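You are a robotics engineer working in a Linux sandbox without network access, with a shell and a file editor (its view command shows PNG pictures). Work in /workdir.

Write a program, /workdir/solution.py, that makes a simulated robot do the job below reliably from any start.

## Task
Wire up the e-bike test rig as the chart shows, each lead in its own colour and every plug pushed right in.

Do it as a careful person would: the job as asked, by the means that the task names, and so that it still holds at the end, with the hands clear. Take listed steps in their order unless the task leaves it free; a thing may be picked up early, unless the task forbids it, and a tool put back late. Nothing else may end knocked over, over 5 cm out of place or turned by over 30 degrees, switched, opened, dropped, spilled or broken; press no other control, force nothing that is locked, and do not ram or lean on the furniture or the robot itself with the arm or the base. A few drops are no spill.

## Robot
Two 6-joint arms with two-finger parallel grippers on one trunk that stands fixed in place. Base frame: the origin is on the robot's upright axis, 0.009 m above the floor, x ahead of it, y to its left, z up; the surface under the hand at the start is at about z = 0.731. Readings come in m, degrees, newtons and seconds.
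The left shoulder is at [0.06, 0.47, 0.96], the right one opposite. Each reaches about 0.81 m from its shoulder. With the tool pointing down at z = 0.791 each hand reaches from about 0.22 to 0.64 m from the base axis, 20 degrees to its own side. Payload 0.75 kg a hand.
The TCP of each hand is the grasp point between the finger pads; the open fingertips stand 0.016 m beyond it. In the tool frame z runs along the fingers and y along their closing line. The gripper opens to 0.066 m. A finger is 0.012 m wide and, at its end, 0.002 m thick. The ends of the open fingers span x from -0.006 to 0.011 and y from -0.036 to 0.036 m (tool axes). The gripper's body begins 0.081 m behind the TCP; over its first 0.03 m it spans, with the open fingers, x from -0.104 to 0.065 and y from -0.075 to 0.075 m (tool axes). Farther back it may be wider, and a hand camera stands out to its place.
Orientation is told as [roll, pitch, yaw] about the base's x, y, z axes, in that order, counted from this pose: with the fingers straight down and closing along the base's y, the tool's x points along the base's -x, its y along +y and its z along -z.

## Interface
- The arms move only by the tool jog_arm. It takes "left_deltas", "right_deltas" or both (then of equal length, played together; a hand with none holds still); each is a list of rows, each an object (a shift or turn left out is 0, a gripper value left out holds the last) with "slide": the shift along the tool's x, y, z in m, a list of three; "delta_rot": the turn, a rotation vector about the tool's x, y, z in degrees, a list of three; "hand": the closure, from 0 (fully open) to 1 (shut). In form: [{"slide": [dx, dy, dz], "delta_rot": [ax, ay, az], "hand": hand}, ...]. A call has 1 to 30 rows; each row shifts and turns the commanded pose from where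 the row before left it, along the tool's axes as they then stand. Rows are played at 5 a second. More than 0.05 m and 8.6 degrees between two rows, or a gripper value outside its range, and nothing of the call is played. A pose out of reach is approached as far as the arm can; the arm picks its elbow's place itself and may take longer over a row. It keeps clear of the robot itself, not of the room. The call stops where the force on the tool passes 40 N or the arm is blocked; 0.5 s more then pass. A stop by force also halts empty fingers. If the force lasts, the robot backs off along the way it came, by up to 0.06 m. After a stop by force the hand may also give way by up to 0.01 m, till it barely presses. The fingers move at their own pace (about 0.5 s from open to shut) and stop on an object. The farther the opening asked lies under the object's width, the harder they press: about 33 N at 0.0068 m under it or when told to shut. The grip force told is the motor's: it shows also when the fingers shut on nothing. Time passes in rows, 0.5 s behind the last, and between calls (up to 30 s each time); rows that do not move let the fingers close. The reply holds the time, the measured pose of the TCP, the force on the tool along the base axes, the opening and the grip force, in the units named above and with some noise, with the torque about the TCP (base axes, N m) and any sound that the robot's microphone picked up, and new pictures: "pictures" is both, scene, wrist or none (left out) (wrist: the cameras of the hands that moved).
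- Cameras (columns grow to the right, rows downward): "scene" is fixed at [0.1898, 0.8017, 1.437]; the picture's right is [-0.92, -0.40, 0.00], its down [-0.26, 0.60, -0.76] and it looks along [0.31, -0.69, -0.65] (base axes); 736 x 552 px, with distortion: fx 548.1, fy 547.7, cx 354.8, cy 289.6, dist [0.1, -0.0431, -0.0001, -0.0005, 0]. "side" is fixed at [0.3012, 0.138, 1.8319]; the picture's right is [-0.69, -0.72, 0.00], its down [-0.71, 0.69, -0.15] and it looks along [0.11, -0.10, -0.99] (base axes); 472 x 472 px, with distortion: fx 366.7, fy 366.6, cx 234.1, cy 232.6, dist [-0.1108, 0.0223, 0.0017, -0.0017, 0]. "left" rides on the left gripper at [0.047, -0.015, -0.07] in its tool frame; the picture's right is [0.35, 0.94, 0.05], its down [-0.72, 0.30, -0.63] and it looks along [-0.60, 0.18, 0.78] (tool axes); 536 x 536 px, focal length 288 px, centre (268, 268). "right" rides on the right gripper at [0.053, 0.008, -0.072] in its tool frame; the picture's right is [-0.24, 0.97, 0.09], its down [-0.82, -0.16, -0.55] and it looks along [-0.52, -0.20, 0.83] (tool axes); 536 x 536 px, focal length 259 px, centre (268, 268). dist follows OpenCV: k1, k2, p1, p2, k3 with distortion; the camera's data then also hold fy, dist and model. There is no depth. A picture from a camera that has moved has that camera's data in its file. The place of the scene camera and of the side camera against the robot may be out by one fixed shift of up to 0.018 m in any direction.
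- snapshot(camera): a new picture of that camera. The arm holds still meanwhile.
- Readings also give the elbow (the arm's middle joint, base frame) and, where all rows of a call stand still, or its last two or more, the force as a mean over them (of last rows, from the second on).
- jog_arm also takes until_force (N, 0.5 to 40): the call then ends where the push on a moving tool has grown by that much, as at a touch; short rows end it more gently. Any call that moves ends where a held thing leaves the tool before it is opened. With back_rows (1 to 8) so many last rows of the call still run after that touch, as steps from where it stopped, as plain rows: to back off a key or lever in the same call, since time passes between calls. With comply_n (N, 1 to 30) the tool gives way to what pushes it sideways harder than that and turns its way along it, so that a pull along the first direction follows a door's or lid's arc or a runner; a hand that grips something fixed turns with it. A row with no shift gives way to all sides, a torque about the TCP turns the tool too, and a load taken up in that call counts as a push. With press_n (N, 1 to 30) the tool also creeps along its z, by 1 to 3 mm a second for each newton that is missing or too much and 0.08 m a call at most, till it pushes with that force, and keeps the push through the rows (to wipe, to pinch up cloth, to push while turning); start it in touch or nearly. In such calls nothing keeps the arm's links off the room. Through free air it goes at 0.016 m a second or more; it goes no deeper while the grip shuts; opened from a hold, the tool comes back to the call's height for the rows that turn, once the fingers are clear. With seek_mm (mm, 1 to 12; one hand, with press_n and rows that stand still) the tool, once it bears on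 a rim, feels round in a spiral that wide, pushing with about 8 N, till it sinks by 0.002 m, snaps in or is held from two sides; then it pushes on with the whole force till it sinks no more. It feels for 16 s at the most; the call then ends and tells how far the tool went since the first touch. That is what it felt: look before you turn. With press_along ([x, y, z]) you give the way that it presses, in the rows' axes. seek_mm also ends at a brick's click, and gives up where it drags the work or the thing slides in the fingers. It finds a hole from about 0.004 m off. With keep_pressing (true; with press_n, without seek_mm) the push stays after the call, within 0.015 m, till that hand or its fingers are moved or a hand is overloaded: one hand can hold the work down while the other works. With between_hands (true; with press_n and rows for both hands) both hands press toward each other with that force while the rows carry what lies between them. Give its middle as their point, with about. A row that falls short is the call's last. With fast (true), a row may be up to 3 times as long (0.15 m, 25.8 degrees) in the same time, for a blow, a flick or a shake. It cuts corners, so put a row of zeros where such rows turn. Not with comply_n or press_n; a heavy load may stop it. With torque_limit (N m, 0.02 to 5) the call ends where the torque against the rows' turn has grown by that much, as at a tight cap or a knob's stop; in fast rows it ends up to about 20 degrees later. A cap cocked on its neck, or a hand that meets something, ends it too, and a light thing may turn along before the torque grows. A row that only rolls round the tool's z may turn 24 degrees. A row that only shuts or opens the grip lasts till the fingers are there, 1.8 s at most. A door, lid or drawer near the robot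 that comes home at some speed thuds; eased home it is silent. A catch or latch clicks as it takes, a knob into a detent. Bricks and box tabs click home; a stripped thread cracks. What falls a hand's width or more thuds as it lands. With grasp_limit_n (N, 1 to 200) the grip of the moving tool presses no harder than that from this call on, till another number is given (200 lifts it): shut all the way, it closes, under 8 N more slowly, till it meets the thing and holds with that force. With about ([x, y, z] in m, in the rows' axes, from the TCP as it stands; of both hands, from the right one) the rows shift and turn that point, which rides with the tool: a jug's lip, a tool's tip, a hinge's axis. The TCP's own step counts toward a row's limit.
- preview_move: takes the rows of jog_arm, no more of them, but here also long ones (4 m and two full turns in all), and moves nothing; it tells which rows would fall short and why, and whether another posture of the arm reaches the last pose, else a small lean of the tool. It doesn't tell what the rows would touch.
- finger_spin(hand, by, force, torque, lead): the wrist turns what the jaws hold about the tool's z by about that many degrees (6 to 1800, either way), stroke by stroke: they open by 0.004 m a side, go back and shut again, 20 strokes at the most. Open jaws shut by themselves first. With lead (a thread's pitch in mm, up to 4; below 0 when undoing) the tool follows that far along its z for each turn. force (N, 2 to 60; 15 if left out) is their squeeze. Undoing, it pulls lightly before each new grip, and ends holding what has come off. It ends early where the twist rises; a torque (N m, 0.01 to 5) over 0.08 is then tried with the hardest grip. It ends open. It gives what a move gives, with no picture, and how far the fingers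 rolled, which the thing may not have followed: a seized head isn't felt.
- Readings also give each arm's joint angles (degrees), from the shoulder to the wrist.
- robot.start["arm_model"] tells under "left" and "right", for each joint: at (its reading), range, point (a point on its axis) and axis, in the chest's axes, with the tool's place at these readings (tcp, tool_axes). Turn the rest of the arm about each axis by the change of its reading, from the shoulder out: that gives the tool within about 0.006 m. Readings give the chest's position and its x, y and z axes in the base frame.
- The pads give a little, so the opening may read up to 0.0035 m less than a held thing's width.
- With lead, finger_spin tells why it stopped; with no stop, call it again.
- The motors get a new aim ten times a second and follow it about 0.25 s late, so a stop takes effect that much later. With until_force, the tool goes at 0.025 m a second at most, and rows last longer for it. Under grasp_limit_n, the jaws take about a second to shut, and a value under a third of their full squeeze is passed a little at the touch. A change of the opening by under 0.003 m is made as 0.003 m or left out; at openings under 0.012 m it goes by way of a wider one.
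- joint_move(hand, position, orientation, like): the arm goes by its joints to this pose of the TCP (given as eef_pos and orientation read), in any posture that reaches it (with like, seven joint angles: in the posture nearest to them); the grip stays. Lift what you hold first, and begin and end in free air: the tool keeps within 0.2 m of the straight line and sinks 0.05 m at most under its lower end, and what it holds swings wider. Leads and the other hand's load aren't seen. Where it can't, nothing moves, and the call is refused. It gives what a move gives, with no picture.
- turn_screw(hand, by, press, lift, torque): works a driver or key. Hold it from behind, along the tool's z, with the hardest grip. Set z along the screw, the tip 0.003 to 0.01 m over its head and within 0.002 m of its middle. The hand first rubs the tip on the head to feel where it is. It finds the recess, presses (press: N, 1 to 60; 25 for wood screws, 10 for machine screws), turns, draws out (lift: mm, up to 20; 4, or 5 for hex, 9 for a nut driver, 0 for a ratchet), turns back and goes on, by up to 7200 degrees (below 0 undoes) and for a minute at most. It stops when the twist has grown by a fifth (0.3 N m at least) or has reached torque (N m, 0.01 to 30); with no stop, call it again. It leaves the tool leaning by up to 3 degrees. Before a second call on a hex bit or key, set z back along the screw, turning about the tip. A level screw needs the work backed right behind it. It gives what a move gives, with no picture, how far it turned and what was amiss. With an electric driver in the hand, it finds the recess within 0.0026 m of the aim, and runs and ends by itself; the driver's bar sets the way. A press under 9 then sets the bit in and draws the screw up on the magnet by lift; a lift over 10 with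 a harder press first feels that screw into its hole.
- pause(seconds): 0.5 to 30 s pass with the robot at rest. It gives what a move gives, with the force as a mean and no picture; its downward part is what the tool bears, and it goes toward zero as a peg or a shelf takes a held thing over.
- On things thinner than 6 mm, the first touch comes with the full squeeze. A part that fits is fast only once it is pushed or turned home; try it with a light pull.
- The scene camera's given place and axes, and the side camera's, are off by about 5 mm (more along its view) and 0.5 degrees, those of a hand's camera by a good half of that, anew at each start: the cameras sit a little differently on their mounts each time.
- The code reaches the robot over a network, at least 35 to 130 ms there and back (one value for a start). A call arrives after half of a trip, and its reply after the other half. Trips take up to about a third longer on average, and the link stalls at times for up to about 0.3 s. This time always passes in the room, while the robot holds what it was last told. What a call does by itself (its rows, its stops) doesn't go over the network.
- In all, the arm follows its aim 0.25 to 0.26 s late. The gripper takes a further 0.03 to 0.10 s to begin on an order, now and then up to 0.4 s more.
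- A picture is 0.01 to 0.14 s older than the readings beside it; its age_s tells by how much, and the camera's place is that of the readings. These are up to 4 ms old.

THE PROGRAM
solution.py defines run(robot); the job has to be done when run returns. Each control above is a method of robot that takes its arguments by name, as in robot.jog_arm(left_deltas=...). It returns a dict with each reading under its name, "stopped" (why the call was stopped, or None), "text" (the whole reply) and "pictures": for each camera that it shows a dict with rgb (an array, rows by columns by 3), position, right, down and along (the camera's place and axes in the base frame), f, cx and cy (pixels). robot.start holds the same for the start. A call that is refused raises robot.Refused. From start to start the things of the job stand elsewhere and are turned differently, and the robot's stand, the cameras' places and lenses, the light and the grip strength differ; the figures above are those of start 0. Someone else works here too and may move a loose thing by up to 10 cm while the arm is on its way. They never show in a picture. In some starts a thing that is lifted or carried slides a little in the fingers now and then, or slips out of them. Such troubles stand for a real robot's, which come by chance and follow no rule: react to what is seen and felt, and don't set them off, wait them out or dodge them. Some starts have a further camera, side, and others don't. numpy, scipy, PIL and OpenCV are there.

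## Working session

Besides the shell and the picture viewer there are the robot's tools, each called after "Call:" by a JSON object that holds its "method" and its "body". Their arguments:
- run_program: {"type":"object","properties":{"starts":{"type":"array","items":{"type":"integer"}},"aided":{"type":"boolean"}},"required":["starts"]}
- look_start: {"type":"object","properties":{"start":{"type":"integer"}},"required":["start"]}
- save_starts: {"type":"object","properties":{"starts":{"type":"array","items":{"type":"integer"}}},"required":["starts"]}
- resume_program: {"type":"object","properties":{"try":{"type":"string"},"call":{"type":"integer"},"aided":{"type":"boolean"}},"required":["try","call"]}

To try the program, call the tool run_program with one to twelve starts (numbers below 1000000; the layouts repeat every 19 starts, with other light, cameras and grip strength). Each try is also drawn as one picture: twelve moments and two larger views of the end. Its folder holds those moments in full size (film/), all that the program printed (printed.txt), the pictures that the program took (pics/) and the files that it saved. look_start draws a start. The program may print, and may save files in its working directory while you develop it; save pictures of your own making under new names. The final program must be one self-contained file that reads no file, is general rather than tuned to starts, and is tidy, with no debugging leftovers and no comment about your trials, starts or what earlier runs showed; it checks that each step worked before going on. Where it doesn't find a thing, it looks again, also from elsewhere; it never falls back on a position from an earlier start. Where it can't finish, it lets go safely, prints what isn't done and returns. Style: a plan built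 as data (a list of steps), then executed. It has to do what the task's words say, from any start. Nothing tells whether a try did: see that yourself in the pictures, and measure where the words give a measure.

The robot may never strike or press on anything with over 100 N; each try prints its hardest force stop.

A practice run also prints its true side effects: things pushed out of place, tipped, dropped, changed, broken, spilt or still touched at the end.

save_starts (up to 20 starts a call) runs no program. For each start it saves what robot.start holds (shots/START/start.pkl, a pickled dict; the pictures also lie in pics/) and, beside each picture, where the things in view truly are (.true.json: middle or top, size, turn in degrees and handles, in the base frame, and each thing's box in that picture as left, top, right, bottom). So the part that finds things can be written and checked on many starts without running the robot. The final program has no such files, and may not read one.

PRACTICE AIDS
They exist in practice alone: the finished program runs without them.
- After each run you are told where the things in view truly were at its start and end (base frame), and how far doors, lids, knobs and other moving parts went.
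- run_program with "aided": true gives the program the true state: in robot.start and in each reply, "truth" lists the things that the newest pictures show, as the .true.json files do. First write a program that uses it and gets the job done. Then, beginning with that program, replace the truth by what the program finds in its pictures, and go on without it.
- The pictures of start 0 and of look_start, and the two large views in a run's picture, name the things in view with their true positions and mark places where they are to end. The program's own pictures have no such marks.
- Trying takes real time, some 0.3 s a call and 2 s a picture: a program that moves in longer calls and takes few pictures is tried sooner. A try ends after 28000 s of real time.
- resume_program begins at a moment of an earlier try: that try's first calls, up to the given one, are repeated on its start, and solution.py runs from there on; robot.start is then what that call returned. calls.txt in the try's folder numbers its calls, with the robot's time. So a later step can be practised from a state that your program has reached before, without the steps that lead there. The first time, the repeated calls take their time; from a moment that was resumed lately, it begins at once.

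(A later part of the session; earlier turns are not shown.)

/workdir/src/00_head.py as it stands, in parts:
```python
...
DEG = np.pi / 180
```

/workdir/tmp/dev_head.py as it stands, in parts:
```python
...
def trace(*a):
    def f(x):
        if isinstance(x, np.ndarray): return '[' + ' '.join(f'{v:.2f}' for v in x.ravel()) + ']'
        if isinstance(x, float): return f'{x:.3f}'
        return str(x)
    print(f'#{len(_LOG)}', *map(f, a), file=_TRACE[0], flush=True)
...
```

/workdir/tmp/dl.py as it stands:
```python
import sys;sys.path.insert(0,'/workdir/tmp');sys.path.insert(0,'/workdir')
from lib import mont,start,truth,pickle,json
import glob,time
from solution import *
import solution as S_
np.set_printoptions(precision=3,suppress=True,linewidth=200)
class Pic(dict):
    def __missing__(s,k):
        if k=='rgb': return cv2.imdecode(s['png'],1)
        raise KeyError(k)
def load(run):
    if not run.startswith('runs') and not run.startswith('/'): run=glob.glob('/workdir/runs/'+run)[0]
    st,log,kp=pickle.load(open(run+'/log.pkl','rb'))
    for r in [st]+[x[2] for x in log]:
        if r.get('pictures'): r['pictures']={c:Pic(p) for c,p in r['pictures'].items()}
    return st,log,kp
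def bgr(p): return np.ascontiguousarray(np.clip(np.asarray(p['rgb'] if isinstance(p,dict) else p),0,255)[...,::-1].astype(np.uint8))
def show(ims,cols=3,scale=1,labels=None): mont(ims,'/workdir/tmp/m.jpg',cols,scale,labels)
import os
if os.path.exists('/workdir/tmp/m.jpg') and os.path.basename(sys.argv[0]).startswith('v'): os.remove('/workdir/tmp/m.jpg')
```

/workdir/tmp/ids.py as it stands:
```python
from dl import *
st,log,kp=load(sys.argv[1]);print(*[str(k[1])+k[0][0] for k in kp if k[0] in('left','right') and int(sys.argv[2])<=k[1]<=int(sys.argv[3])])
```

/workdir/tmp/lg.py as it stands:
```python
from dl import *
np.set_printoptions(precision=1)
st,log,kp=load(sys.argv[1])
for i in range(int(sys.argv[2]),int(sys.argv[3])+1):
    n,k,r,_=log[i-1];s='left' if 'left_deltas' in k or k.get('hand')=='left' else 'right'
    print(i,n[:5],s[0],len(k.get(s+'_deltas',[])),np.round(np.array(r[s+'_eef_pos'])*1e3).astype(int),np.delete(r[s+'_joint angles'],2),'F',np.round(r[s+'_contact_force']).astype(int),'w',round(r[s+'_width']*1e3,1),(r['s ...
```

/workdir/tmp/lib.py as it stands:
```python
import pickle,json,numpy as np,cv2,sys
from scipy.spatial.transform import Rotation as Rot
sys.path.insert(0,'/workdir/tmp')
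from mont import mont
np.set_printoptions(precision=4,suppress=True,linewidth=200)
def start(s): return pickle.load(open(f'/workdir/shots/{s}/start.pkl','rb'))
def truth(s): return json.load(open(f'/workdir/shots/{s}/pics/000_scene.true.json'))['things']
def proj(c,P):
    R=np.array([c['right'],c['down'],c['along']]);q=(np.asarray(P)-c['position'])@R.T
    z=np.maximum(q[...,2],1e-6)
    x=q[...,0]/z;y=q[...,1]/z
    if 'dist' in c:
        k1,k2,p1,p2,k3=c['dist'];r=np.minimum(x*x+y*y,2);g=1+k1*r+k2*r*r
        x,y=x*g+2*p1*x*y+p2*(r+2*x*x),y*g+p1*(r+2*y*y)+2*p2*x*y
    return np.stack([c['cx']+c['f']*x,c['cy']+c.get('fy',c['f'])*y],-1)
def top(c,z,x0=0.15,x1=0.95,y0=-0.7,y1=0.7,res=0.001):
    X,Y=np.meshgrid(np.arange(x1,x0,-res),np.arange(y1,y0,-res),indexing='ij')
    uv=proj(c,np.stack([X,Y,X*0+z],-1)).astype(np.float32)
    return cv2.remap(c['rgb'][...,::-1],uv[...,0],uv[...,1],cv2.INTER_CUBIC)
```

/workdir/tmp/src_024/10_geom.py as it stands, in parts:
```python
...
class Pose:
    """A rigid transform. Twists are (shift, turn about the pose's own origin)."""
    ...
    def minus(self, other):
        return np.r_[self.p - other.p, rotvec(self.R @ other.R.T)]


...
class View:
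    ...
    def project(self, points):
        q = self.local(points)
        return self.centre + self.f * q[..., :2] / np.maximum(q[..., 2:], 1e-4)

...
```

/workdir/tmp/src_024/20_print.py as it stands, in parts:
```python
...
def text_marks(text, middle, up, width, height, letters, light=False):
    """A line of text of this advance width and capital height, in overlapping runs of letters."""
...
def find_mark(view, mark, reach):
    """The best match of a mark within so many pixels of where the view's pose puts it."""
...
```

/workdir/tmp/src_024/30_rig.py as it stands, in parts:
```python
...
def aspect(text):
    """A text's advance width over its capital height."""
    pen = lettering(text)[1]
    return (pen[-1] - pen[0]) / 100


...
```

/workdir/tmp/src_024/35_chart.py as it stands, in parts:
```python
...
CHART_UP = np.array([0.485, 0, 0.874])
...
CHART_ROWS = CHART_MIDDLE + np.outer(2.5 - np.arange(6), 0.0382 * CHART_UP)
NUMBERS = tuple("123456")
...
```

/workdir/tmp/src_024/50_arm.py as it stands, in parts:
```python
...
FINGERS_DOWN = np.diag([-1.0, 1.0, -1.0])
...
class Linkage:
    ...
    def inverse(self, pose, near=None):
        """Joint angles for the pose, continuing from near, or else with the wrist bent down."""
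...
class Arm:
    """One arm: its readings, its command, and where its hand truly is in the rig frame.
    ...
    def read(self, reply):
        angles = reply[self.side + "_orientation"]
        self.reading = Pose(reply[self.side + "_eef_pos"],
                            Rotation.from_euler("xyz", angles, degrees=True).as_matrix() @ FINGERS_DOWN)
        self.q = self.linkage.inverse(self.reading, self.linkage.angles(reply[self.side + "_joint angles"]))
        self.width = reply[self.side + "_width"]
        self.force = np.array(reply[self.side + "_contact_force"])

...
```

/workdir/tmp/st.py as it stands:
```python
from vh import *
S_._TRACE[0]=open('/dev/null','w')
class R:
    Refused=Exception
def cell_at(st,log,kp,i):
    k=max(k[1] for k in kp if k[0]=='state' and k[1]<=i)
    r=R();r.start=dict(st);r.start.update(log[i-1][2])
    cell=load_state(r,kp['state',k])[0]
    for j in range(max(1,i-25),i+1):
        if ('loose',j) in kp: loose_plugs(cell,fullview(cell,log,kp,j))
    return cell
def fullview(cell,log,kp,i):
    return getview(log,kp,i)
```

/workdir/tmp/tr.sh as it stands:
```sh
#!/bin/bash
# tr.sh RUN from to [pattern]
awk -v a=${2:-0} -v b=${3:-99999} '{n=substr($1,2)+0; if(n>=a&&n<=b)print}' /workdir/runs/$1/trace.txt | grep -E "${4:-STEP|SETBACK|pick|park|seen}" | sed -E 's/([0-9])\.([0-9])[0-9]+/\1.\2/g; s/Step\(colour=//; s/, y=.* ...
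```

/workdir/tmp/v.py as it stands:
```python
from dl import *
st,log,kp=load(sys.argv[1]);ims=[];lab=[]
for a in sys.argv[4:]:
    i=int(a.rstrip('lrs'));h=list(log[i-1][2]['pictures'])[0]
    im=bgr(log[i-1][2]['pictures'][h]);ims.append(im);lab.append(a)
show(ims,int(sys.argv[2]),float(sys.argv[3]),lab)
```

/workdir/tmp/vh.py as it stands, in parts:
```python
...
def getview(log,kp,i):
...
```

```bash
cd /workdir/tmp; ./tr.sh 025_start11 190 415 "slack right" 130 60
```

```text
#195 slack right lead [0.2 -2.0 0.0 0.3 -0.4 -0.2] way +-++-- miss [1.7 -0.3 -0.3 0.0 -0.1 -0.1]
#196 slack right lead [0.0 -0.3 -1.2 0.0 0.3 0.0] way ++--+- miss [-1.2 -0.1 -0.1 -0.2 -0.2 0.2]
#197 slack right lead [0.4 -0.2 -0.4 -0.1 0.1 0.7] way -+++-+ miss [2.8 -2.4 -0.2 0.3 -0.1 -0.2]
#198 slack right lead [0.2 -0.2 -0.3 0.0 -0.1 -0.0] way 0+00-0 miss [1.1 -0.0 0.2 0.0 -0.2 -0.0]
#203 slack right lead [-0.0 -2.5 0.2 -0.1 -0.2 -0.0] way --+-+- miss [0.5 2.3 2.3 0.1 0.0 0.1]
#204 slack right lead [-0.0 -0.6 -0.7 -0.2 -0.1 0.2] way -+-+-- miss [0.8 1.5 -0.8 0.1 -0.0 0.1]
#205 slack right lead [-0.0 -0.1 -1.7 -0.1 -0.8 0.0] way -+-+-- miss [-0.8 -0.3 -0.3 0.1 -0.1 0.2]
#206 slack right lead [0.0 -0.1 -1.6 0.1 -0.7 -0.0] way -+-+-- miss [0.2 -2.1 -2.4 -0.2 -0.1 0.0]
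#232 slack right lead [0.2 -2.8 0.6 -0.3 0.2 0.6] way +-+-++ miss [2.9 2.5 5.3 0.7 -0.4 -0.1]
#233 slack right lead [0.0 0.2 -2.4 -0.0 1.0 0.3] way ++--++ miss [-2.6 -0.2 -4.1 -0.3 0.1 -0.1]
#234 slack right lead [0.4 -0.8 0.2 -0.1 -0.6 0.3] way --+--- miss [-0.0 -2.3 4.2 0.1 -0.4 -0.1]
#290 slack right lead [-0.2 -0.5 -0.5 0.4 -0.0 -0.0] way ++-+++ miss [-1.6 2.5 -4.1 -0.7 0.1 0.2]
#291 slack right lead [-0.1 -1.4 -0.1 -0.1 0.1 -0.1] way --+--- miss [0.6 1.3 -4.9 0.0 0.2 -0.2]
#294 slack right lead [-0.0 0.1 -2.6 -0.0 1.0 -0.6] way ++--0- miss [-3.3 -2.9 -6.8 -0.1 0.0 0.0]
#295 slack right lead [0.1 -0.1 -1.3 0.0 0.4 0.1] way 0+00-0 miss [1.1 -5.2 -8.2 -0.4 0.2 -0.0]
#300 slack right lead [0.4 -2.2 -0.9 0.0 0.5 0.1] way +-+++- miss [3.1 -1.9 2.2 0.4 -0.0 -0.2]
#301 slack right lead [-1.9 -2.3 0.0 -0.5 0.9 0.6] way --++-- miss [-9.5 17.5 -1.0 1.3 -0.2 2.2]
#302 slack right lead [-1.6 -0.3 -0.5 -0.4 0.6 0.6] way -+-000 miss [-10.2 10.2 -4.3 0.0 0.2 1.9]
#303 slack right lead [-1.5 -0.5 -0.4 -0.2 0.3 0.6] way -+-0+- miss [-8.1 11.0 -0.6 0.1 -0.0 1.8]
#315 slack right lead [0.0 -2.2 0.0 -0.2 0.1 0.4] way +-+--+ miss [0.5 1.1 0.9 0.3 -0.0 0.0]
#316 slack right lead [-0.8 -0.4 -1.0 -0.0 0.9 0.0] way -+-++0 miss [-5.1 3.0 -2.8 0.0 0.0 0.5]
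#317 slack right lead [-0.9 -0.3 -0.9 -0.2 0.6 0.2] way -+-++- miss [-4.9 3.6 -1.0 0.0 0.1 0.5]
#376 slack right lead [0.2 -1.3 0.6 -0.2 0.3 0.3] way +-++++ miss [4.5 2.0 11.1 1.0 -0.8 -0.3]
#378 slack right lead [-0.1 -2.0 0.0 -0.1 -0.2 0.0] way +-+--+ miss [-2.7 -0.7 -1.3 -0.4 0.1 -0.1]
#379 slack right lead [-0.1 -0.6 -0.3 0.2 -0.3 -0.5] way -+-+-- miss [2.9 -1.6 0.2 -0.0 -0.3 -0.7]
#380 slack right lead [-0.1 -0.5 -0.4 -0.0 -0.5 -0.0] way -+-+-- miss [-0.5 -0.9 0.3 -0.0 0.1 -0.4]
#400 slack right lead [-7.8 -2.4 0.4 -2.8 -1.6 0.4] way +-++++ miss [-65.6 38.7 -3.9 -0.5 2.5 5.8]
#401 slack right lead [-7.8 -2.3 0.0 -3.3 -1.4 0.9] way --+--+ miss [-58.6 42.9 -3.9 0.0 2.4 5.7]
#402 slack right lead [-7.0 -1.4 0.0 -1.7 -1.3 -1.0] way -+-+++ miss [-50.3 36.3 -1.5 -0.7 2.6 5.9]
#403 slack right lead [-7.4 -0.7 0.6 -2.9 -1.6 0.2] way +++--- miss [-69.4 35.3 2.4 0.4 2.1 6.2]
#404 slack right lead [-7.3 -1.0 -1.0 -0.1 -2.4 -0.8] way --0+++ miss [-20.4 33.7 -2.2 -0.6 3.1 5.9]
#407 slack right lead [-7.5 -0.9 0.3 -3.2 -2.1 0.5] way ++---- miss [-69.9 32.8 -1.9 -0.3 2.5 6.1]
#408 slack right lead [-7.6 -1.1 -0.7 0.0 -2.4 -1.0] way --0+++ miss [-21.6 34.4 -4.8 -0.9 3.6 6.1]
#411 slack right lead [-7.7 -0.7 -0.1 -2.7 -1.7 -0.2] way ++---- miss [-71.0 29.9 -2.7 -0.5 2.0 5.8]
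#412 slack right lead [-7.8 0.0 -0.4 -3.3 -1.8 0.6] way 0+0--0 miss [-70.3 33.9 1.0 -0.4 1.8 6.6]
```

```bash
cd /workdir/tmp; python3 v.py 025_start11 3 0.7 293r 300r 301r 303r 313r 376r 2>&1 | tail -2
```

```text
                             ~~~~~~~~~~~~~~~~~~~~~~~~~~~~~^^^
IndexError: list index out of range
```

View /workdir/tmp/m.jpg

```text
The path /workdir/tmp/m.jpg does not exist. Please provide a valid path.
```

```bash
cd /workdir/tmp; python3 lg.py 025_start11 393 401; python3 - <<'E'
from dl import *
import re,glob
def note(t):
    return ' | '.join(l for l in t.split('\n') if not re.match(r'(time|left_|right_|chest|right joints)',l))[:330]
st,log,kp=load('025_start11')
for i in range(395,402):
    rows=log[i-1][1].get('right_deltas')
    print(i, log[i-1][2]['time'], note(log[i-1][2]['text']), np.sum([r.get('slide',[0,0,0]) for r in rows],axis=0)*1e3, np.sum([r.get('delta_rot',[0,0,0]) for r in rows],axis=0))
E
python3 ids.py 025_start11 290 403
```

```text
393 jog_a r 1 [ 480 -115  774] [  47.1   44.7   81.1  -29.2   43.  -112.2] F [-23  -5   3] w 11.3 
394 jog_a r 1 [ 480 -116  774] [  47.1   44.8   80.9  -29.1   43.1 -112.4] F [-23  -3   3] w 11.3 
395 jog_a r 1 [ 481 -116  774] [  47.    44.8   80.8  -29.1   43.1 -112.6] F [-21  -1   2] w 11.3 
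396 jog_a r 2 [ 481 -116  774] [  47.    44.8   80.8  -29.    43.  -112.9] F [-23  -3   0] w 11.3 
397 jog_a r 1 [ 482 -116  774] [  46.9   44.9   80.7  -28.9   43.  -112.8] F [-27  -2   2] w 11.3 
398 jog_a r 7 [ 462 -103  771] [  49.2   44.8   81.1  -27.9   44.2 -111.9] F [ 4 -1  0] w 11.3 
399 jog_a r 1 [422 -66 769] [  54.7   44.8   81.2  -26.6   44.  -112.6] F [1 1 0] w 24.4 
400 jog_a r 11 [332 -26 811] [  64.9   38.    84.6  -22.7   49.9 -112.4] F [ 3  5 -2] w 24.4 
401 jog_a r 4 [373 -73 803] [  59.4   35.6   91.7  -28.8   44.4 -106.8] F [ 2  6 -2] w 24.4 
395 536.4 heard: snap | stops so far: 1 [0.921 0.387 0.011] [-0.    -0.003  0.002]
396 537.4 stops so far: 1 [5.96  4.238 1.557] [-0.199  0.159  0.566]
397 538.3 stops so far: 1 [5.678 4.274 1.432] [-0.199  0.157  0.573]
398 540.9 heard: pop | stops so far: 1 [-57.759 -49.791 -19.098] [ 2.371 -2.173 -6.01 ]
399 541.9 stops so far: 1 [0. 0. 0.] [0 0 0]
400 544.8 stops so far: 1 [-58.215 -51.428 -80.239] [ 2.833 -1.886 -4.693]
401 546.4 stops so far: 1 [25.326 55.193 18.434] [-2.077  3.382  4.931]
290r 292l 294r 300r 301r 303r 311r 313r 317r 325r 329r 333r 337r 341r 345r 349r 353r 357r 361r 365r 369r 373r 376r 378r 381r 389r 393r 397r 400r 401r 402r 403r
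```

```bash
cd /workdir/tmp; cat > t36.py <<'E'
from dl import *
out=[]
for run in sorted(glob.glob('/workdir/runs/'+sys.argv[1])):
    try: st,log,kp=load(run)
    except Exception as e: continue
    def rd(r,s): return Pose(r[s+'_eef_pos'],Rotation.from_euler('xyz',r[s+'_orientation'],degrees=True).as_matrix()@FINGERS_DOWN)
    for s in ('left','right'):
        cmd=rd(st,s); seq=[]
        for i,(n,k,r,_) in enumerate(log):
            if 'time' not in r: continue
            if n=='joint_move' and k['hand']==s:
                cmd=Pose(k['position'],Rotation.from_euler('xyz',k['orientation'],degrees=True).as_matrix()@FINGERS_DOWN)
            elif s+'_deltas' in k:
                for row in k[s+'_deltas']:
                    cmd=cmd@Pose(row.get('slide',[0,0,0]),Rotation.from_rotvec(row.get('delta_rot',[0,0,0]),degrees=True).as_matrix())
                bad=bool(r['stopped']) or 'out of reach' in r['text']
                d=cmd.minus(rd(r,s))
                seq.append((i+1,np.linalg.norm(d[:3])*1e3,np.linalg.norm(d[3:])/DEG,bad,np.linalg.norm(r[s+'_contact_force'])))
                if bad: cmd=rd(r,s)
        for j in range(1,len(seq)-3):
            if seq[j][1]>45 and seq[j+1][1]<seq[j][1]-20 and not seq[j][3]:
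                out.append((seq[j][1],seq[j][2],seq[j][4],seq[j+2][1],seq[j+3][1],run[-11:],seq[j][0]))
out.sort(reverse=True)
print(len(out))
for o in out[:int(sys.argv[2])]: print('%.0f mm %.1f deg F%.0f then %.0f %.0f %s #%d'%o)
print('desyncs')
for o in out:
    if o[3]>25 or o[4]>30: print('%.0f mm %.1f deg F%.0f then %.0f %.0f %s #%d'%o)
E
python3 t36.py '0[12]*' 22 | head -50
```

```text
129
102 mm 9.3 deg F35 then 14 29 020_start38 #317
93 mm 8.3 deg F25 then 14 30 024_start38 #248
91 mm 7.8 deg F30 then 12 24 /020_start0 #608
90 mm 7.6 deg F24 then 30 30 /015_start3 #448
88 mm 8.8 deg F38 then 23 22 015_start13 #446
88 mm 7.9 deg F28 then 24 5 /015_start0 #74
88 mm 6.8 deg F39 then 23 31 025_start12 #382
87 mm 7.1 deg F37 then 19 32 024_start38 #284
87 mm 7.9 deg F27 then 13 23 020_start20 #471
87 mm 7.7 deg F23 then 14 24 024_start20 #845
87 mm 6.6 deg F35 then 22 29 /020_start7 #588
86 mm 7.2 deg F32 then 12 25 024_start20 #801
85 mm 7.4 deg F17 then 19 29 025_start11 #229
83 mm 7.0 deg F24 then 15 27 024_start20 #199
82 mm 7.7 deg F33 then 12 21 020_start20 #247
82 mm 7.2 deg F27 then 81 80 025_start11 #397
79 mm 6.7 deg F26 then 19 27 /024_start8 #483
79 mm 7.0 deg F4 then 80 83 025_start11 #407
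79 mm 7.5 deg F24 then 22 11 /015_start0 #1067
78 mm 6.7 deg F2 then 79 42 025_start11 #403
77 mm 7.4 deg F34 then 22 35 024_start20 #494
77 mm 6.6 deg F30 then 15 23 /024_start8 #590
desyncs
90 mm 7.6 deg F24 then 30 30 /015_start3 #448
88 mm 6.8 deg F39 then 23 31 025_start12 #382
87 mm 7.1 deg F37 then 19 32 024_start38 #284
82 mm 7.2 deg F27 then 81 80 025_start11 #397
79 mm 7.0 deg F4 then 80 83 025_start11 #407
78 mm 6.7 deg F2 then 79 42 025_start11 #403
77 mm 7.4 deg F34 then 22 35 024_start20 #494
75 mm 8.8 deg F18 then 48 13 025_start12 #650
75 mm 6.2 deg F31 then 26 9 /013_start0 #53
72 mm 5.5 deg F30 then 17 30 /025_start8 #494
70 mm 8.1 deg F16 then 26 177 025_start12 #657
67 mm 5.7 deg F23 then 25 30 /024_start9 #168
62 mm 6.5 deg F28 then 19 37 024_start20 #744
62 mm 4.7 deg F26 then 26 11 /015_start4 #723
60 mm 5.4 deg F23 then 26 18 015_start13 #111
59 mm 5.5 deg F30 then 22 31 /024_start8 #448
57 mm 5.1 deg F25 then 21 195 /015_start3 #716
57 mm 5.6 deg F23 then 26 25 /015_start3 #882
54 mm 5.0 deg F32 then 17 32 020_start38 #436
53 mm 7.0 deg F32 then 37 16 015_start13 #884
50 mm 4.7 deg F36 then 35 44 023_start20 #77
48 mm 5.3 deg F21 then 13 49 025_start12 #652
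48 mm 3.8 deg F28 then 30 51 015_start13 #927
```

```bash
cd /workdir/tmp; cat > t37.py <<'E'
from dl import *
for run in sorted(glob.glob('/workdir/runs/'+sys.argv[1])):
    try: st,log,kp=load(run)
    except Exception as e: continue
    def rd(r,s): return Pose(r[s+'_eef_pos'],Rotation.from_euler('xyz',r[s+'_orientation'],degrees=True).as_matrix()@FINGERS_DOWN)
    for s in ('left','right'):
        cmd=rd(st,s); arm=Arm(st,s); prev=st
        for i,(n,k,r,_) in enumerate(log):
            if 'time' not in r: continue
            if n=='joint_move' and k['hand']==s:
                cmd=Pose(k['position'],Rotation.from_euler('xyz',k['orientation'],degrees=True).as_matrix()@FINGERS_DOWN)
            elif s+'_deltas' in k:
                for row in k[s+'_deltas']:
                    cmd=cmd@Pose(row.get('slide',[0,0,0]),Rotation.from_rotvec(row.get('delta_rot',[0,0,0]),degrees=True).as_matrix())
                bad=bool(r['stopped']) or 'out of reach' in r['text']
                d=cmd.minus(rd(r,s)); arm.read(r); dq=(arm.linkage.inverse(cmd,arm.q)-arm.q)/DEG
                if (r['stopped'] and len(k[s+'_deltas'])<4) or (np.linalg.norm(d[:3])>0.081 and len(k[s+'_deltas'])<4):
                    print(run[-11:],i+1,len(k[s+'_deltas']),k.get('pictures')[0],'%.0f mm'%(np.linalg.norm(d[:3])*1e3),np.round(dq,1),'F%.0f'%np.linalg.norm(prev[s+'_contact_force']),'dt %.1f'%(log[i+1][2]['time']-r['time']-0.2*len(log[i+1][1].get(s+'_deltas',[]))),(r['stopped'] or '')[30:52])
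                if bad: cmd=rd(r,s)
            prev=r
E
python3 t37.py '02*' | head -60
```

```text
/020_start0 46 2 n 84 mm [ 6.2 -0.4 -2.   1.2 -0.7 -0.1] F32 dt 0.6 
/020_start0 47 1 n 84 mm [ 6.3 -0.4 -2.2  0.7 -0.4  0.4] F13 dt 0.5 
/020_start0 48 1 n 86 mm [ 6.4 -0.4 -2.2  0.5 -0.6  0.7] F27 dt 0.6 
/020_start0 49 1 n 87 mm [ 6.5 -0.4 -2.2  0.4 -0.8  0.8] F32 dt 0.6 
/020_start0 50 2 n 101 mm [ 7.4 -0.3 -2.6  1.1 -0.8  0.4] F34 dt 0.6 
/020_start0 51 2 n 115 mm [ 8.5  0.1 -3.6  1.  -0.8  0.5] F36 dt 0.6 the arm was blocked; t
/020_start0 436 1 n 51 mm [ 4.2 -0.5 -2.8  2.   1.3 -1.5] F36 dt 0.6 the force on the tool 
/020_start0 604 2 n 81 mm [ 6.6 -1.1 -2.   2.  -1.1 -0.2] F26 dt 0.6 
/020_start0 605 2 n 88 mm [ 7.2 -1.2 -2.   2.1 -1.  -0.2] F25 dt 0.5 
/020_start0 606 1 n 88 mm [ 7.3 -1.4 -1.9  1.8 -1.1 -0. ] F25 dt 0.7 
/020_start0 607 1 n 90 mm [ 7.4 -1.3 -2.   1.9 -1.2  0.1] F26 dt 0.5 
/020_start0 608 1 n 91 mm [ 7.5 -1.3 -2.1  1.7 -1.2  0.3] F32 dt 0.6 
020_start20 55 2 n 91 mm [ 7.  -0.9 -1.1  0.9 -0.6 -0.4] F26 dt 0.6 
020_start20 56 1 n 92 mm [ 7.2 -1.  -1.1  0.7 -0.7 -0.2] F23 dt 1.0 
020_start20 57 2 n 101 mm [ 7.8 -0.8 -1.5  0.8 -0.6 -0.2] F22 dt 0.6 the arm was blocked; t
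020_start20 92 2 n 81 mm [ 6.6 -0.8 -1.   1.4 -1.4  0. ] F33 dt 0.6 
020_start20 93 1 n 82 mm [ 6.7 -0.8 -1.1  1.3 -1.1  0.2] F21 dt 0.7 
020_start20 94 1 n 84 mm [ 6.8 -0.6 -1.5  1.2 -0.9  0.2] F18 dt 1.0 
020_start20 95 2 n 91 mm [ 7.3 -0.6 -1.3  1.8 -1.5 -0.2] F22 dt 0.7 the arm was blocked; t
020_start20 137 1 n 83 mm [ 6.9 -1.6 -2.8  1.9 -2.  -0.6] F32 dt 0.7 
020_start20 138 1 n 88 mm [ 7.4 -1.6 -2.9  2.  -1.9 -0.6] F32 dt 0.9 
020_start20 139 1 n 90 mm [ 7.5 -1.4 -3.2  2.1 -1.9 -0.7] F33 dt 0.7 the arm was blocked; t
020_start20 247 1 n 82 mm [ 7.  -1.  -2.3  2.  -1.4 -0.2] F28 dt 0.6 
020_start20 469 2 n 83 mm [ 7.  -1.3 -1.7  1.6 -0.7 -0.8] F23 dt 0.7 
020_start20 470 1 n 85 mm [ 7.2 -1.2 -2.   1.6 -0.5 -0.4] F21 dt 0.7 
020_start20 471 1 n 87 mm [ 7.3 -1.1 -2.2  1.7 -0.5 -0.2] F25 dt 0.7 
020_start38 314 2 n 87 mm [ 6.4 -1.3 -2.5  1.5 -1.1 -0.4] F20 dt 0.5 
020_start38 315 2 n 95 mm [ 7.  -1.2 -3.   1.6 -1.  -0.3] F30 dt 0.6 
020_start38 316 2 n 102 mm [ 7.4 -1.4 -2.9  1.9 -1.1 -0.5] F31 dt 0.5 
020_start38 317 1 w 102 mm [ 7.4 -1.4 -2.8  1.9 -1.2 -0.5] F34 dt 0.7 
/020_start7 549 2 n 2 mm [ 0.5 -0.1  0.3  0.3 -0.6 -0.2] F17 dt 0.6 the force on the tool 
/020_start7 585 2 n 84 mm [ 6.7 -0.3 -2.2  1.6 -0.2  0.5] F23 dt 0.6 
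/020_start7 586 1 n 84 mm [ 6.7 -0.4 -2.   1.5 -0.2  0.5] F19 dt 0.7 
/020_start7 587 1 n 86 mm [ 6.9 -0.  -2.8  1.3  0.1  0.7] F25 dt 0.6 
/020_start7 588 1 n 87 mm [ 7.  -0.4 -2.   1.6 -0.8  0.7] F28 dt 0.6 Traceback (most recent call last):
  File "/workdir/tmp/t37.py", line 7, in <module>
    cmd=rd(st,s); arm=Arm(st,s); prev=st
                      ~~~^^^^^^
  File "/workdir/solution.py", line 906, in __init__
    self.seat = self.reading.inv() @ camera_pose(start["pictures"][side])
                                                 ~~~~~~~~~~~~~~~~~^^^^^^
KeyError: 'right'
```

```bash
cd /workdir/tmp; python3 ids.py 025_start11 270 292; python3 v.py 025_start11 3 0.8 272l 292l 301r 313r 376r 402r 2>&1 | tail -2
```

```text
271l 272l 273l 280l 290r 292l
```

View /workdir/tmp/m.jpg

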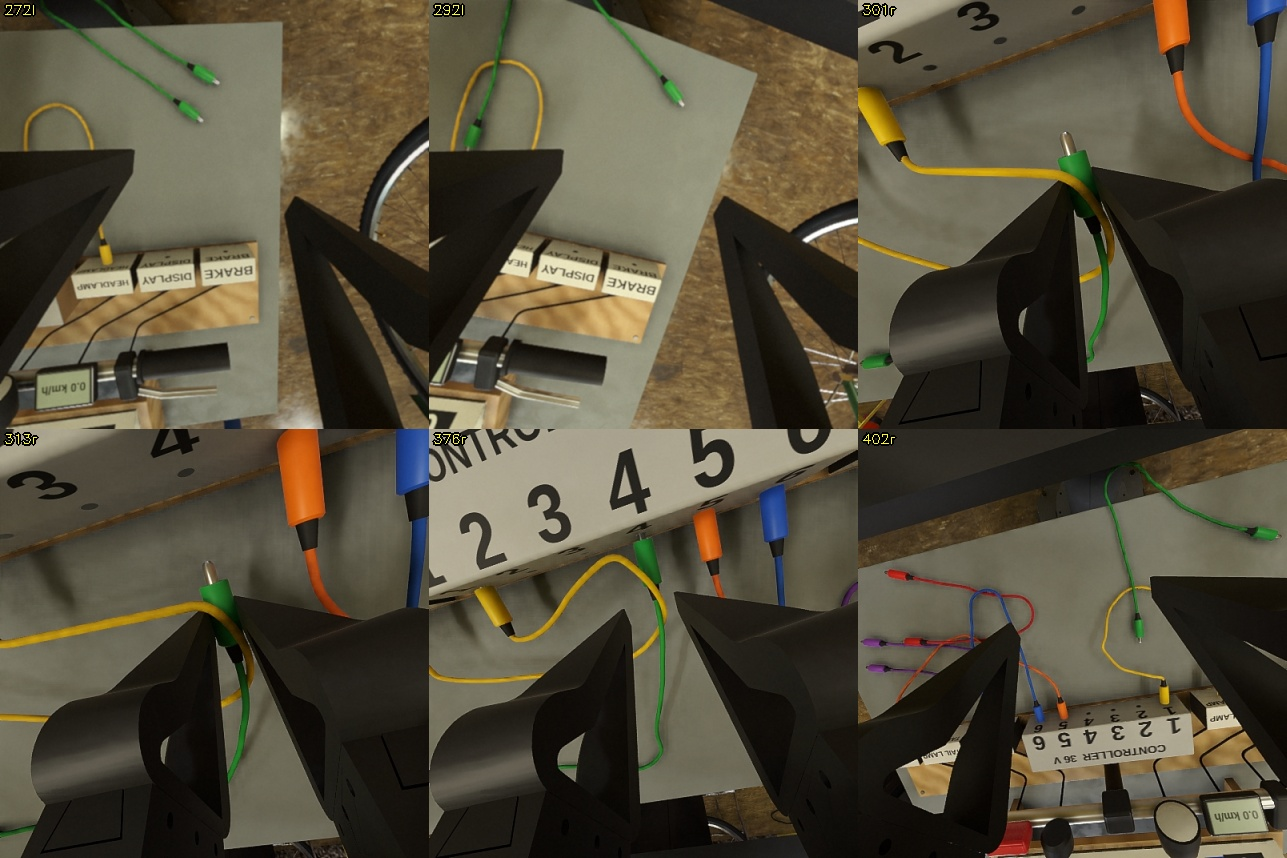

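```bash
cd /workdir/tmp; ./tr.sh 025_start12 0 99999 "STEP|SETBACK|pick|park|retilt|!!|order" 150 90 | tail -52
```

```text
#512 !! 747.6 stopped in row 6 (right hand): the arm was blocked; the commanded pose is now the measured one
#515 STEP 'red', 'controller 2'
#526 pick 30.4 left [-81.0 -47.6 -25.5] -131.1 [0.0 20.0 -120.0] False [-47.4 49.2 61.7 12.9 52.0 -121.4]
#528 SETBACK the left arm cannot reach there
#528 STEP 'red', 'controller 2'
#538 pick 29.1 right [-80.7 -60.7 -28.6] -137.9 [0.0 0.0 2.0] True [44.0 49.9 57.0 2.4 73.4 5.8]
#539 pick 14.6 right [-86.0 -45.2 -2.7] -128.4 [0.0 0.0 2.0] True [45.9 50.6 51.1 2.4 78.6 -1.6]
#545 SETBACK the fingers did not get the lead
#549 !! 815.9 stopped in row 5 (right hand): the arm was blocked; the commanded pose is now the measured one
#552 STEP 'red', 'controller 2'
#554 pick 16.6 right [-83.5 -50.9 -27.8] -128.6 [0.0 9.0 2.0] True [48.7 51.5 54.3 -6.8 74.9 3.8]
#561 SETBACK the plug does not lie right in the fingers
#564 !! 839.0 stopped in row 5 (right hand): the arm was blocked (hand on something outside); the commanded pose is now the measured one
#575 STEP 'red', 'controller 2'
#579 pick 19.3 left [-79.7 -59.5 -27.9] -133.1 [12.0 0.0 -120.0] False [-46.2 49.1 60.4 -4.2 60.3 -150.4]
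#580 SETBACK the left arm cannot reach there
#580 STEP 'red', 'controller 2'
#590 pick 21.6 right [-80.2 -46.8 -27.9] -126.8 [0.0 18.0 2.0] True [52.1 53.3 52.1 -16.1 76.5 7.6]
#592 pick 22.4 right [-80.6 -47.7 -27.9] -127.2 [0.0 18.0 2.0] True [52.0 53.2 52.4 -16.1 76.5 8.0]
#602 pick 19.3 right [-80.1 -47.6 -27.9] -128.0 [0.0 9.0 2.0] True [48.7 52.6 52.1 -6.8 75.8 2.9]
#609 SETBACK the plug does not lie right in the fingers
#612 !! 931.4 stopped in row 5 (right hand): the arm was blocked; the commanded pose is now the measured one
#615 STEP 'red', 'controller 2'
#618 SETBACK no hand can take the plug where it lies
#618 STEP 'red', 'controller 2'
#619 pick 26.9 left [-74.8 -45.7 -27.6] -130.3 [12.0 28.0 -3.0] False [-50.4 54.1 54.9 -11.5 43.1 -85.2]
#628 SETBACK the fingers did not get the lead
#630 STEP 'red', 'controller 2'
#641 pick 23.6 right [-79.3 -48.6 -28.4] -121.9 [0.0 18.0 2.0] True [52.2 51.6 55.6 -16.4 73.4 3.6]
#650 retilt 8.1 [-119.2 -10.0 -18.2] -28.6 32.0
#657 SETBACK the right arm cannot reach there
#660 !! 1023.3 stopped in row 15 (right hand): the arm was blocked; the commanded pose is now the measured one
#671 STEP 'orange', 'THROTTLE'
#696 STEP 'orange', 'controller 5'
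#713 !! 1094.7 stopped in row 2 (right hand): the arm was blocked; the commanded pose is now the measured one
#717 STEP 'red', 'controller 2'
#719 pick 12.3 right [-81.1 -42.6 -23.8] -70.9 [31.0 0.0 -3.0] True [51.5 56.4 44.3 -5.3 85.4 -52.4]
#720 SETBACK the right arm cannot reach there
#720 STEP 'red', 'controller 2'
#729 pick 16.6 left [-79.9 -40.8 -26.7] -84.5 [25.0 9.0 -3.0] True [-51.9 49.4 62.9 -9.6 43.3 -134.4]
#739 SETBACK the fingers did not get the lead
#741 STEP 'red', 'controller 2'
#752 pick 31.4 left [-80.1 -39.8 -27.0] -94.2 [12.0 20.0 -90.0] False [-43.9 45.8 69.0 -9.3 44.3 -92.5]
#758 SETBACK the fingers did not get the lead
#760 STEP 'red', 'controller 2'
#771 pick 8.9 left [-80.6 -39.9 -25.8] -94.9 [25.0 9.0 -3.0] True [-49.8 51.7 58.4 -15.6 48.3 -119.4]
#782 !! 1215.2 stopped in row 4 (left hand): the force on the tool passed its limit at 40 N (the readings are from after the stop); the commanded pose
#782 SETBACK a move was cut short (stopped in row 4 (left hand): the force on the tool passed its limit at 40 N (the readings are from after the stop)
#784 STEP 'red', 'controller 2'
#787 pick 4.9 left [-89.6 -32.9 -29.5] -66.5 [25.0 0.0 -3.0] True [-53.3 46.8 67.8 -8.7 42.2 -156.0]
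#833 !! 1281.5 stopped in row 2 (left hand): the arm was blocked; the commanded pose is now the measured one
#837 SETBACK the plug is not right in
```

```bash
cd /workdir/tmp; python3 - <<'E'
import re,glob,numpy as np
allm=[]
for run in sorted(glob.glob('/workdir/runs/02[045]*')):
    big=[]
    for l in open(run+'/trace.txt'):
        m=re.match(r'#(\d+) slack (\w+).*miss \[(.*)\]',l)
        if m:
            v=np.array(m.group(3).split(),float); d=np.linalg.norm(v[:3]); allm.append((int(m.group(1)),d))
            if d>13 and not(run.endswith('025_start11') and int(m.group(1))>400): big.append(f'{m.group(1)}:{d:.0f}')
    print(run[-11:],' '.join(big[:30]))
a=np.array(allm);print(np.percentile(a[a[:,0]>24,1],[50,90,95,98,99]))
E
./tr.sh 025_start14 0 999 "chart" 200 24
```

```text
/020_start0 7:14 29:13 55:20 440:14 441:13 455:13
020_start20 12:14 61:15 260:18
020_start38 7:14 12:24 14:30
/020_start7 377:31
024_start20 14:13 143:15 161:16 545:15 784:17 919:19
024_start38 11:19 13:24 354:14 357:17
/024_start8 7:14 380:16 451:16 697:19
/024_start9 
025_start11 301:20 302:15 303:14 400:76
025_start12 513:18 516:31 550:24 565:17 568:30 613:15 616:23 621:13 622:16 650:76 651:44 657:59 661:22 664:31 727:16 781:14 789:19 790:19 798:28 799:16 800:15 801:13 837:39 844:15 845:21 846:14
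025_start14 6:14
/025_start8 7:14 15:15 229:21
[ 2.84149608  6.30702786  8.43147383 13.73257022 19.20751573]
#24 chart None [0.6 0.9 0.6 0.8 0.5 0.5 0.4 0.5 0.0 0.0 0.0 0.0]
#24 chart ['yellow', 'red', 'purple', 'green', 'orange', 'blue'] [0.5 0.9 0.8 0.9 0.1 0.9 0.0 0.9 0.7 0.9 0.0 0.3]
#24 chart ['HEADLAMP', 'BRAKE', 'TAIL LAMP', 'DISPLAY', 'THROTTLE', 'HORN'] [0.5 0.9 0.4 0.9 0.4 0.9 0.3 0.9 0.4 0.9 0.4 0.8]
#25 chart None [0.6 0.9 0.6 0.8 0.5 0.5 0.4 0.5 0.0 0.0 0.0 0.0]
#25 chart ['yellow', 'red', 'purple', 'green', 'orange', 'blue'] [0.5 0.9 0.8 0.9 0.1 0.9 0.0 0.9 0.7 0.9 0.0 0.5]
#25 chart ['HEADLAMP', 'BRAKE', 'TAIL LAMP', 'DISPLAY', 'THROTTLE', 'HORN'] [0.5 0.9 0.4 0.9 0.4 0.9 0.3 0.9 0.4 0.9 0.4 0.8]
#26 chart None [0.6 0.9 0.6 0.8 0.6 0.7 0.5 0.5 0.4 0.4 0.3 0.4]
#26 chart ['yellow', 'red', 'purple', 'green', 'orange', 'blue'] [0.5 0.9 0.8 0.9 0.1 0.9 0.0 0.9 0.7 0.9 0.0 0.9]
#26 chart ['HEADLAMP', 'BRAKE', 'TAIL LAMP', 'DISPLAY', 'THROTTLE', 'HORN'] [0.5 0.9 0.4 0.9 0.4 0.9 0.4 0.9 0.4 0.9 0.4 0.8]
#27 chart None [0.6 0.9 0.6 0.8 0.6 0.7 0.5 0.5 0.4 0.4 0.3 0.4]
#27 chart ['yellow', 'red', 'purple', 'green', 'orange', 'blue'] [0.5 0.9 0.8 0.9 0.1 0.9 0.0 0.9 0.7 0.9 0.0 0.9]
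#27 chart ['HEADLAMP', 'BRAKE', 'TAIL LAMP', 'DISPLAY', 'THROTTLE', 'HORN'] [0.5 0.9 0.4 0.9 0.4 0.9 0.4 0.9 0.4 0.9 0.4 0.8]
#29 chart None [0.6 0.9 0.6 0.8 0.6 0.7 0.5 0.5 0.4 0.4 0.3 0.4]
#29 chart ['yellow', 'red', 'purple', 'green', 'orange', 'blue'] [0.5 0.9 0.8 0.9 0.1 0.9 0.0 0.9 0.7 0.9 0.0 0.9]
#29 chart ['HEADLAMP', 'BRAKE', 'TAIL LAMP', 'DISPLAY', 'THROTTLE', 'HORN'] [0.5 0.9 0.4 0.9 0.4 0.9 0.4 0.9 0.4 0.9 0.4 0.8]
#31 chart None [0.6 0.9 0.6 0.8 0.6 0.7 0.5 0.5 0.4 0.4 0.3 0.4]
#31 chart ['yellow', 'red', 'purple', 'green', 'orange', 'blue'] [0.5 0.9 0.8 0.9 0.1 0.9 0.0 0.9 0.7 0.9 0.0 0.9]
#31 chart ['HEADLAMP', 'BRAKE', 'TAIL LAMP', 'DISPLAY', 'THROTTLE', 'HORN'] [0.5 0.9 0.4 0.9 0.4 0.9 0.4 0.9 0.4 0.9 0.4 0.8]
#33 chart None [0.6 0.9 0.6 0.8 0.6 0.7 0.5 0.5 0.4 0.4 0.3 0.4]
#33 chart ['yellow', 'red', 'purple', 'green', 'orange', 'blue'] [0.5 0.9 0.8 0.9 0.1 0.9 0.0 0.9 0.7 0.9 0.0 0.9]
#33 chart ['HEADLAMP', 'BRAKE', 'TAIL LAMP', 'DISPLAY', 'THROTTLE', 'HORN'] [0.5 0.9 0.4 0.9 0.4 0.9 0.4 0.9 0.4 0.9 0.4 0.8]
```

```bash
cd /workdir/tmp; python3 v.py 025_start14 4 0.62 24l 25l 26l 27l 29l 31l 33l 2>&1 | tail -2; cat ../src/35_chart.py; sed -n '/^class Legend/,/^def /p' ../src/20_print.py
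```

```text
# ------------------------------------------------------ the chart and labels

CHART_UP = np.array([0.485, 0, 0.874])
CHART_MIDDLE = np.array([0.2576, 0, 0.174])
CHART_ROWS = CHART_MIDDLE + np.outer(2.5 - np.arange(6), 0.0382 * CHART_UP)
NUMBERS = tuple("123456")


class Legend:
    """Gathers evidence on which of some names stands at which of as many places."""

    def __init__(self, names):
        self.names, self.scores = tuple(names), np.zeros((len(names), len(names)))

    def add(self, scores):
        self.scores = np.maximum(self.scores, scores)

    def reading(self):
        """The names by their places; None if two of them are unclear or might as well be swapped."""
        _, picks = linear_sum_assignment(self.scores, maximize=True)
        chosen = self.scores[:, picks]
        losses = np.diag(chosen)[:, None] - chosen + np.eye(len(picks))
        clear = np.sum(np.diag(chosen) < 0.65) <= 1 and np.min(losses + losses.T) > 0.1
        return [self.names[k] for k in picks] if clear else None


def likeness(view, marks, reach):
    """How well the best of the marks matches, within reach metres of its place."""
    matches = [find_mark(view, mark, reach * view.f / np.linalg.norm(mark.middle - view.pose.p))
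               for mark in marks]
    return max((match.score for match in matches if match), default=0)


def label_scores(view):
    return [[likeness(view, label_marks(name, y, len(name)), 0.004) for name in PORT_NAMES] for y in BLOCK_Y]


def chart_scores(view):
    """For each row of the chart: how like each number, each colour and each port name it is."""
    def column(texts, y, height):
        widths = [min(0.119, height * aspect(text)) for text in texts]
        return [[likeness(view, text_marks(text, row + y * Y, CHART_UP, width, width / aspect(text),
                                           len(text), light=True), 0.016)
                 for text, width in zip(texts, widths)] for row in CHART_ROWS]

    def bar(row):
        across, up = np.meshgrid(np.linspace(-0.04, 0.11, 30), np.linspace(-0.021, 0.01, 30))
        pixels = view.project(row + across[..., None] * Y + up[..., None] * CHART_UP)
        patch = sample(view.rgb, pixels)
        patch *= 200 / (np.percentile(patch, 80, axis=(0, 1)) + 1)
        coloured = view.inside(pixels) & np.isfinite(hues_of(patch))
        cover = np.mean(coloured.sum(axis=0) >= 4)
        hue = hues_of([[np.median(patch[coloured], axis=0)]], 0).item() if cover else np.nan
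        return cover * np.nan_to_num(np.exp(-(hue_gaps(hue, HUES) / 35) ** 2))

    in_order = 0.03 * np.eye(len(NUMBERS))
    return (column(NUMBERS, 0.159, 0.024) + in_order, [bar(row) for row in CHART_ROWS],
            column(PORT_NAMES, -0.13, 0.02))
```

View /workdir/tmp/m.jpg

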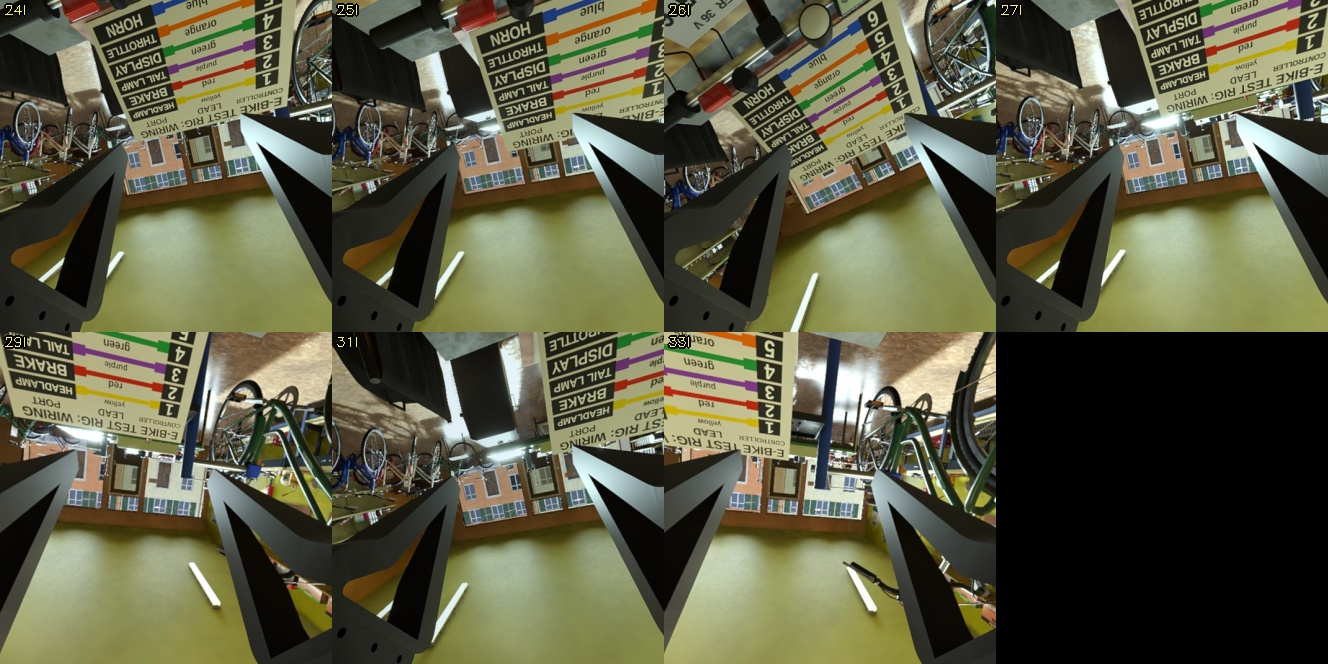

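```bash
cd /workdir/tmp; cat t30.py; sed -n '/^def find_mark/,/^def register/p' ../src/20_print.py; sed -n '/^def register/,$p' ../src/20_print.py
```

```text
from st import *
np.set_printoptions(precision=2)
for d in sorted(glob.glob('/workdir/runs/'+sys.argv[1])):
    ids=sorted({int(l.split()[0][1:]) for l in open(d+'/trace.txt') if ' chart ' in l})
    st,log,kp=load(d)
    for i in ids[:2]:
        v=getview(log,kp,i);o=[]
        for names,sc in zip((NUMBERS,COLOURS,PORT_NAMES),chart_scores(v)):
            L=Legend(names);L.add(sc);_,p=linear_sum_assignment(L.scores,maximize=True);c=L.scores[:,p];lo=np.diag(c)[:,None]-c+np.eye(6)
            o.append(f"{''.join(n[0] for n in L.reading() or '------')} {np.sort(np.diag(c))[:2]} {(lo+lo.T).min():.2f}")
        print(d[-11:],i,v.palette.white,v.palette.hues[0],*o)
def find_mark(view, mark, reach):
    """The best match of a mark within so many pixels of where the view's pose puts it."""
    spans = np.array([mark.across, mark.down])
    ends = view.project(mark.middle + np.array([spans, -spans]) / 2)
    sides = ends[0] - ends[1]
    length = np.linalg.norm(sides, axis=1)
    if not view.inside(ends).all() or np.linalg.det(sides) < 5 * length.max():
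        return None
    count = np.clip(length * 1.3, 8, np.array(mark.image.shape[::-1]) / 2.5).astype(int)
    density = count / length
    pad = np.ceil(density * reach).astype(int) + 1
    steps = spans / count[:, None]
    i, j = (np.arange(n + 2 * p) - p - (n - 1) / 2 for n, p in zip(count, pad))
    grid = mark.middle + i[None, :, None] * steps[0] + j[:, None, None] * steps[1]
    pattern = cv2.resize(mark.image, tuple(count.tolist()), interpolation=cv2.INTER_AREA)
    pattern = cv2.GaussianBlur(pattern, (0, 0), 0.6 * density[0], sigmaY=0.6 * density[1])
    scores = cv2.matchTemplate(sample(view.grey, view.project(grid)), pattern, cv2.TM_CCOEFF_NORMED)
    _, best, _, (c, r) = cv2.minMaxLoc(scores[1:-1, 1:-1])
    offset = np.array([c + 1 + vertex(*scores[r + 1, c:c + 3]),
                       r + 1 + vertex(*scores[r:r + 3, c + 1])]) - pad
    return Match(mark.middle, view.project(mark.middle + offset @ steps), best)


def pixel_jacobian(view, points):
    """How the points' pixels change with a twist of the camera."""
    q = view.local(points)
    by_local = np.zeros((len(q), 2, 3))
    by_local[:, 0, 0] = by_local[:, 1, 1] = view.f / q[:, 2]
    by_local[:, :, 2] = -view.f * q[:, :2] / q[:, 2:] ** 2
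    by_point = by_local @ view.pose.R.T
    return np.concatenate([-by_point, np.cross(by_point, (points - view.pose.p)[:, None])], 2)


def register(view, marks, prior, spread, reaches):
def register(view, marks, prior, spread, reaches):
    """Correct the view's pose by the marks in sight and a prior pose with this covariance.

    Returns how many marks agree and the information that they give on the pose.
    """
    agree, information = 0, None
    stiffness = np.linalg.inv(spread)
    for reach in reaches:
        found = [m for m in (find_mark(view, mark, reach) for mark in marks) if m and m.score > 0.7]
        if len(found) < 3:
            view.pose = prior
            return 0, None
        points, pixels, scores = (np.array(column) for column in zip(*found))
        miss = pixels - view.project(points)
        near = np.linalg.norm(miss[:, None] - miss, axis=2) < max(0.4 * reach, 4)
        weight = near[(near @ (scores - 0.6)).argmax()] * 1.0
        for tolerance in np.geomspace(max(reach / 4, 0.7), 0.7, 6):
            J = pixel_jacobian(view, points).reshape(-1, 6)
            weights = np.repeat(weight, 2) / 0.4 ** 2
            information = J.T * weights @ J
            pull = J.T * weights @ miss.ravel() - stiffness @ view.pose.minus(prior)
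            view.pose = view.pose.plus(np.linalg.solve(information + stiffness, pull))
            miss = pixels - view.project(points)
            weight = 1 / (1 + (miss ** 2).sum(1) / (2 * tolerance) ** 2) ** 2
        agree = int((np.linalg.norm(miss, axis=1) < 1.5).sum())
    return agree, information
```

```bash
cd /workdir/tmp; cat > v38.py <<'E'
from st import *
ims=[]
for run,i in (('025_start14',26),('025_start14',24),('025_start14',33)):
    st,log,kp=load(run); v=getview(log,kp,i); im=cv2.resize(bgr(v.rgb),None,fx=2,fy=2)
    for row in CHART_ROWS:
        for y in (0.159,-0.13):
            p=v.project(row+y*Y); cv2.circle(im,tuple(int(a) for a in p*2),4,(255,0,255),-1)
    ims.append(im[:560])
    for k,row in enumerate(CHART_ROWS):
        t=NUMBERS[k]; w=0.024*aspect(t)
        ms=[(find_mark(v,m,25),m) for m in text_marks(t,row+0.159*Y,CHART_UP,w,0.024,1,light=True)]
        print(i,t,[(round(m.score,2),np.round(m[1]-v.project(m[0]),1)) for m,_ in ms if m])
show(ims,2,0.62)
E
python3 v38.py
```

```text
26 1 [(0.92, array([ 9.5, -2.3]))]
26 2 [(0.93, array([10.4, -2.4]))]
26 3 [(0.91, array([11. , -2.7]))]
26 4 [(0.94, array([11.8, -3.1]))]
26 5 [(0.89, array([12.9, -3.6]))]
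26 6 [(0.92, array([13.9, -4.4]))]
24 1 [(0.94, array([9.7, 0.4]))]
24 2 [(0.92, array([10.5,  0.5]))]
24 3 [(0.92, array([11.4,  0.4]))]
24 4 [(0.92, array([12.5,  0.3]))]
24 5 []
24 6 []
33 1 [(0.9, array([14.5,  2.6]))]
33 2 [(0.92, array([15.3,  3. ]))]
33 3 [(0.9, array([16.2,  3.4]))]
33 4 [(0.91, array([17.,  4.]))]
33 5 [(0.88, array([18.3,  4.5]))]
33 6 []
```

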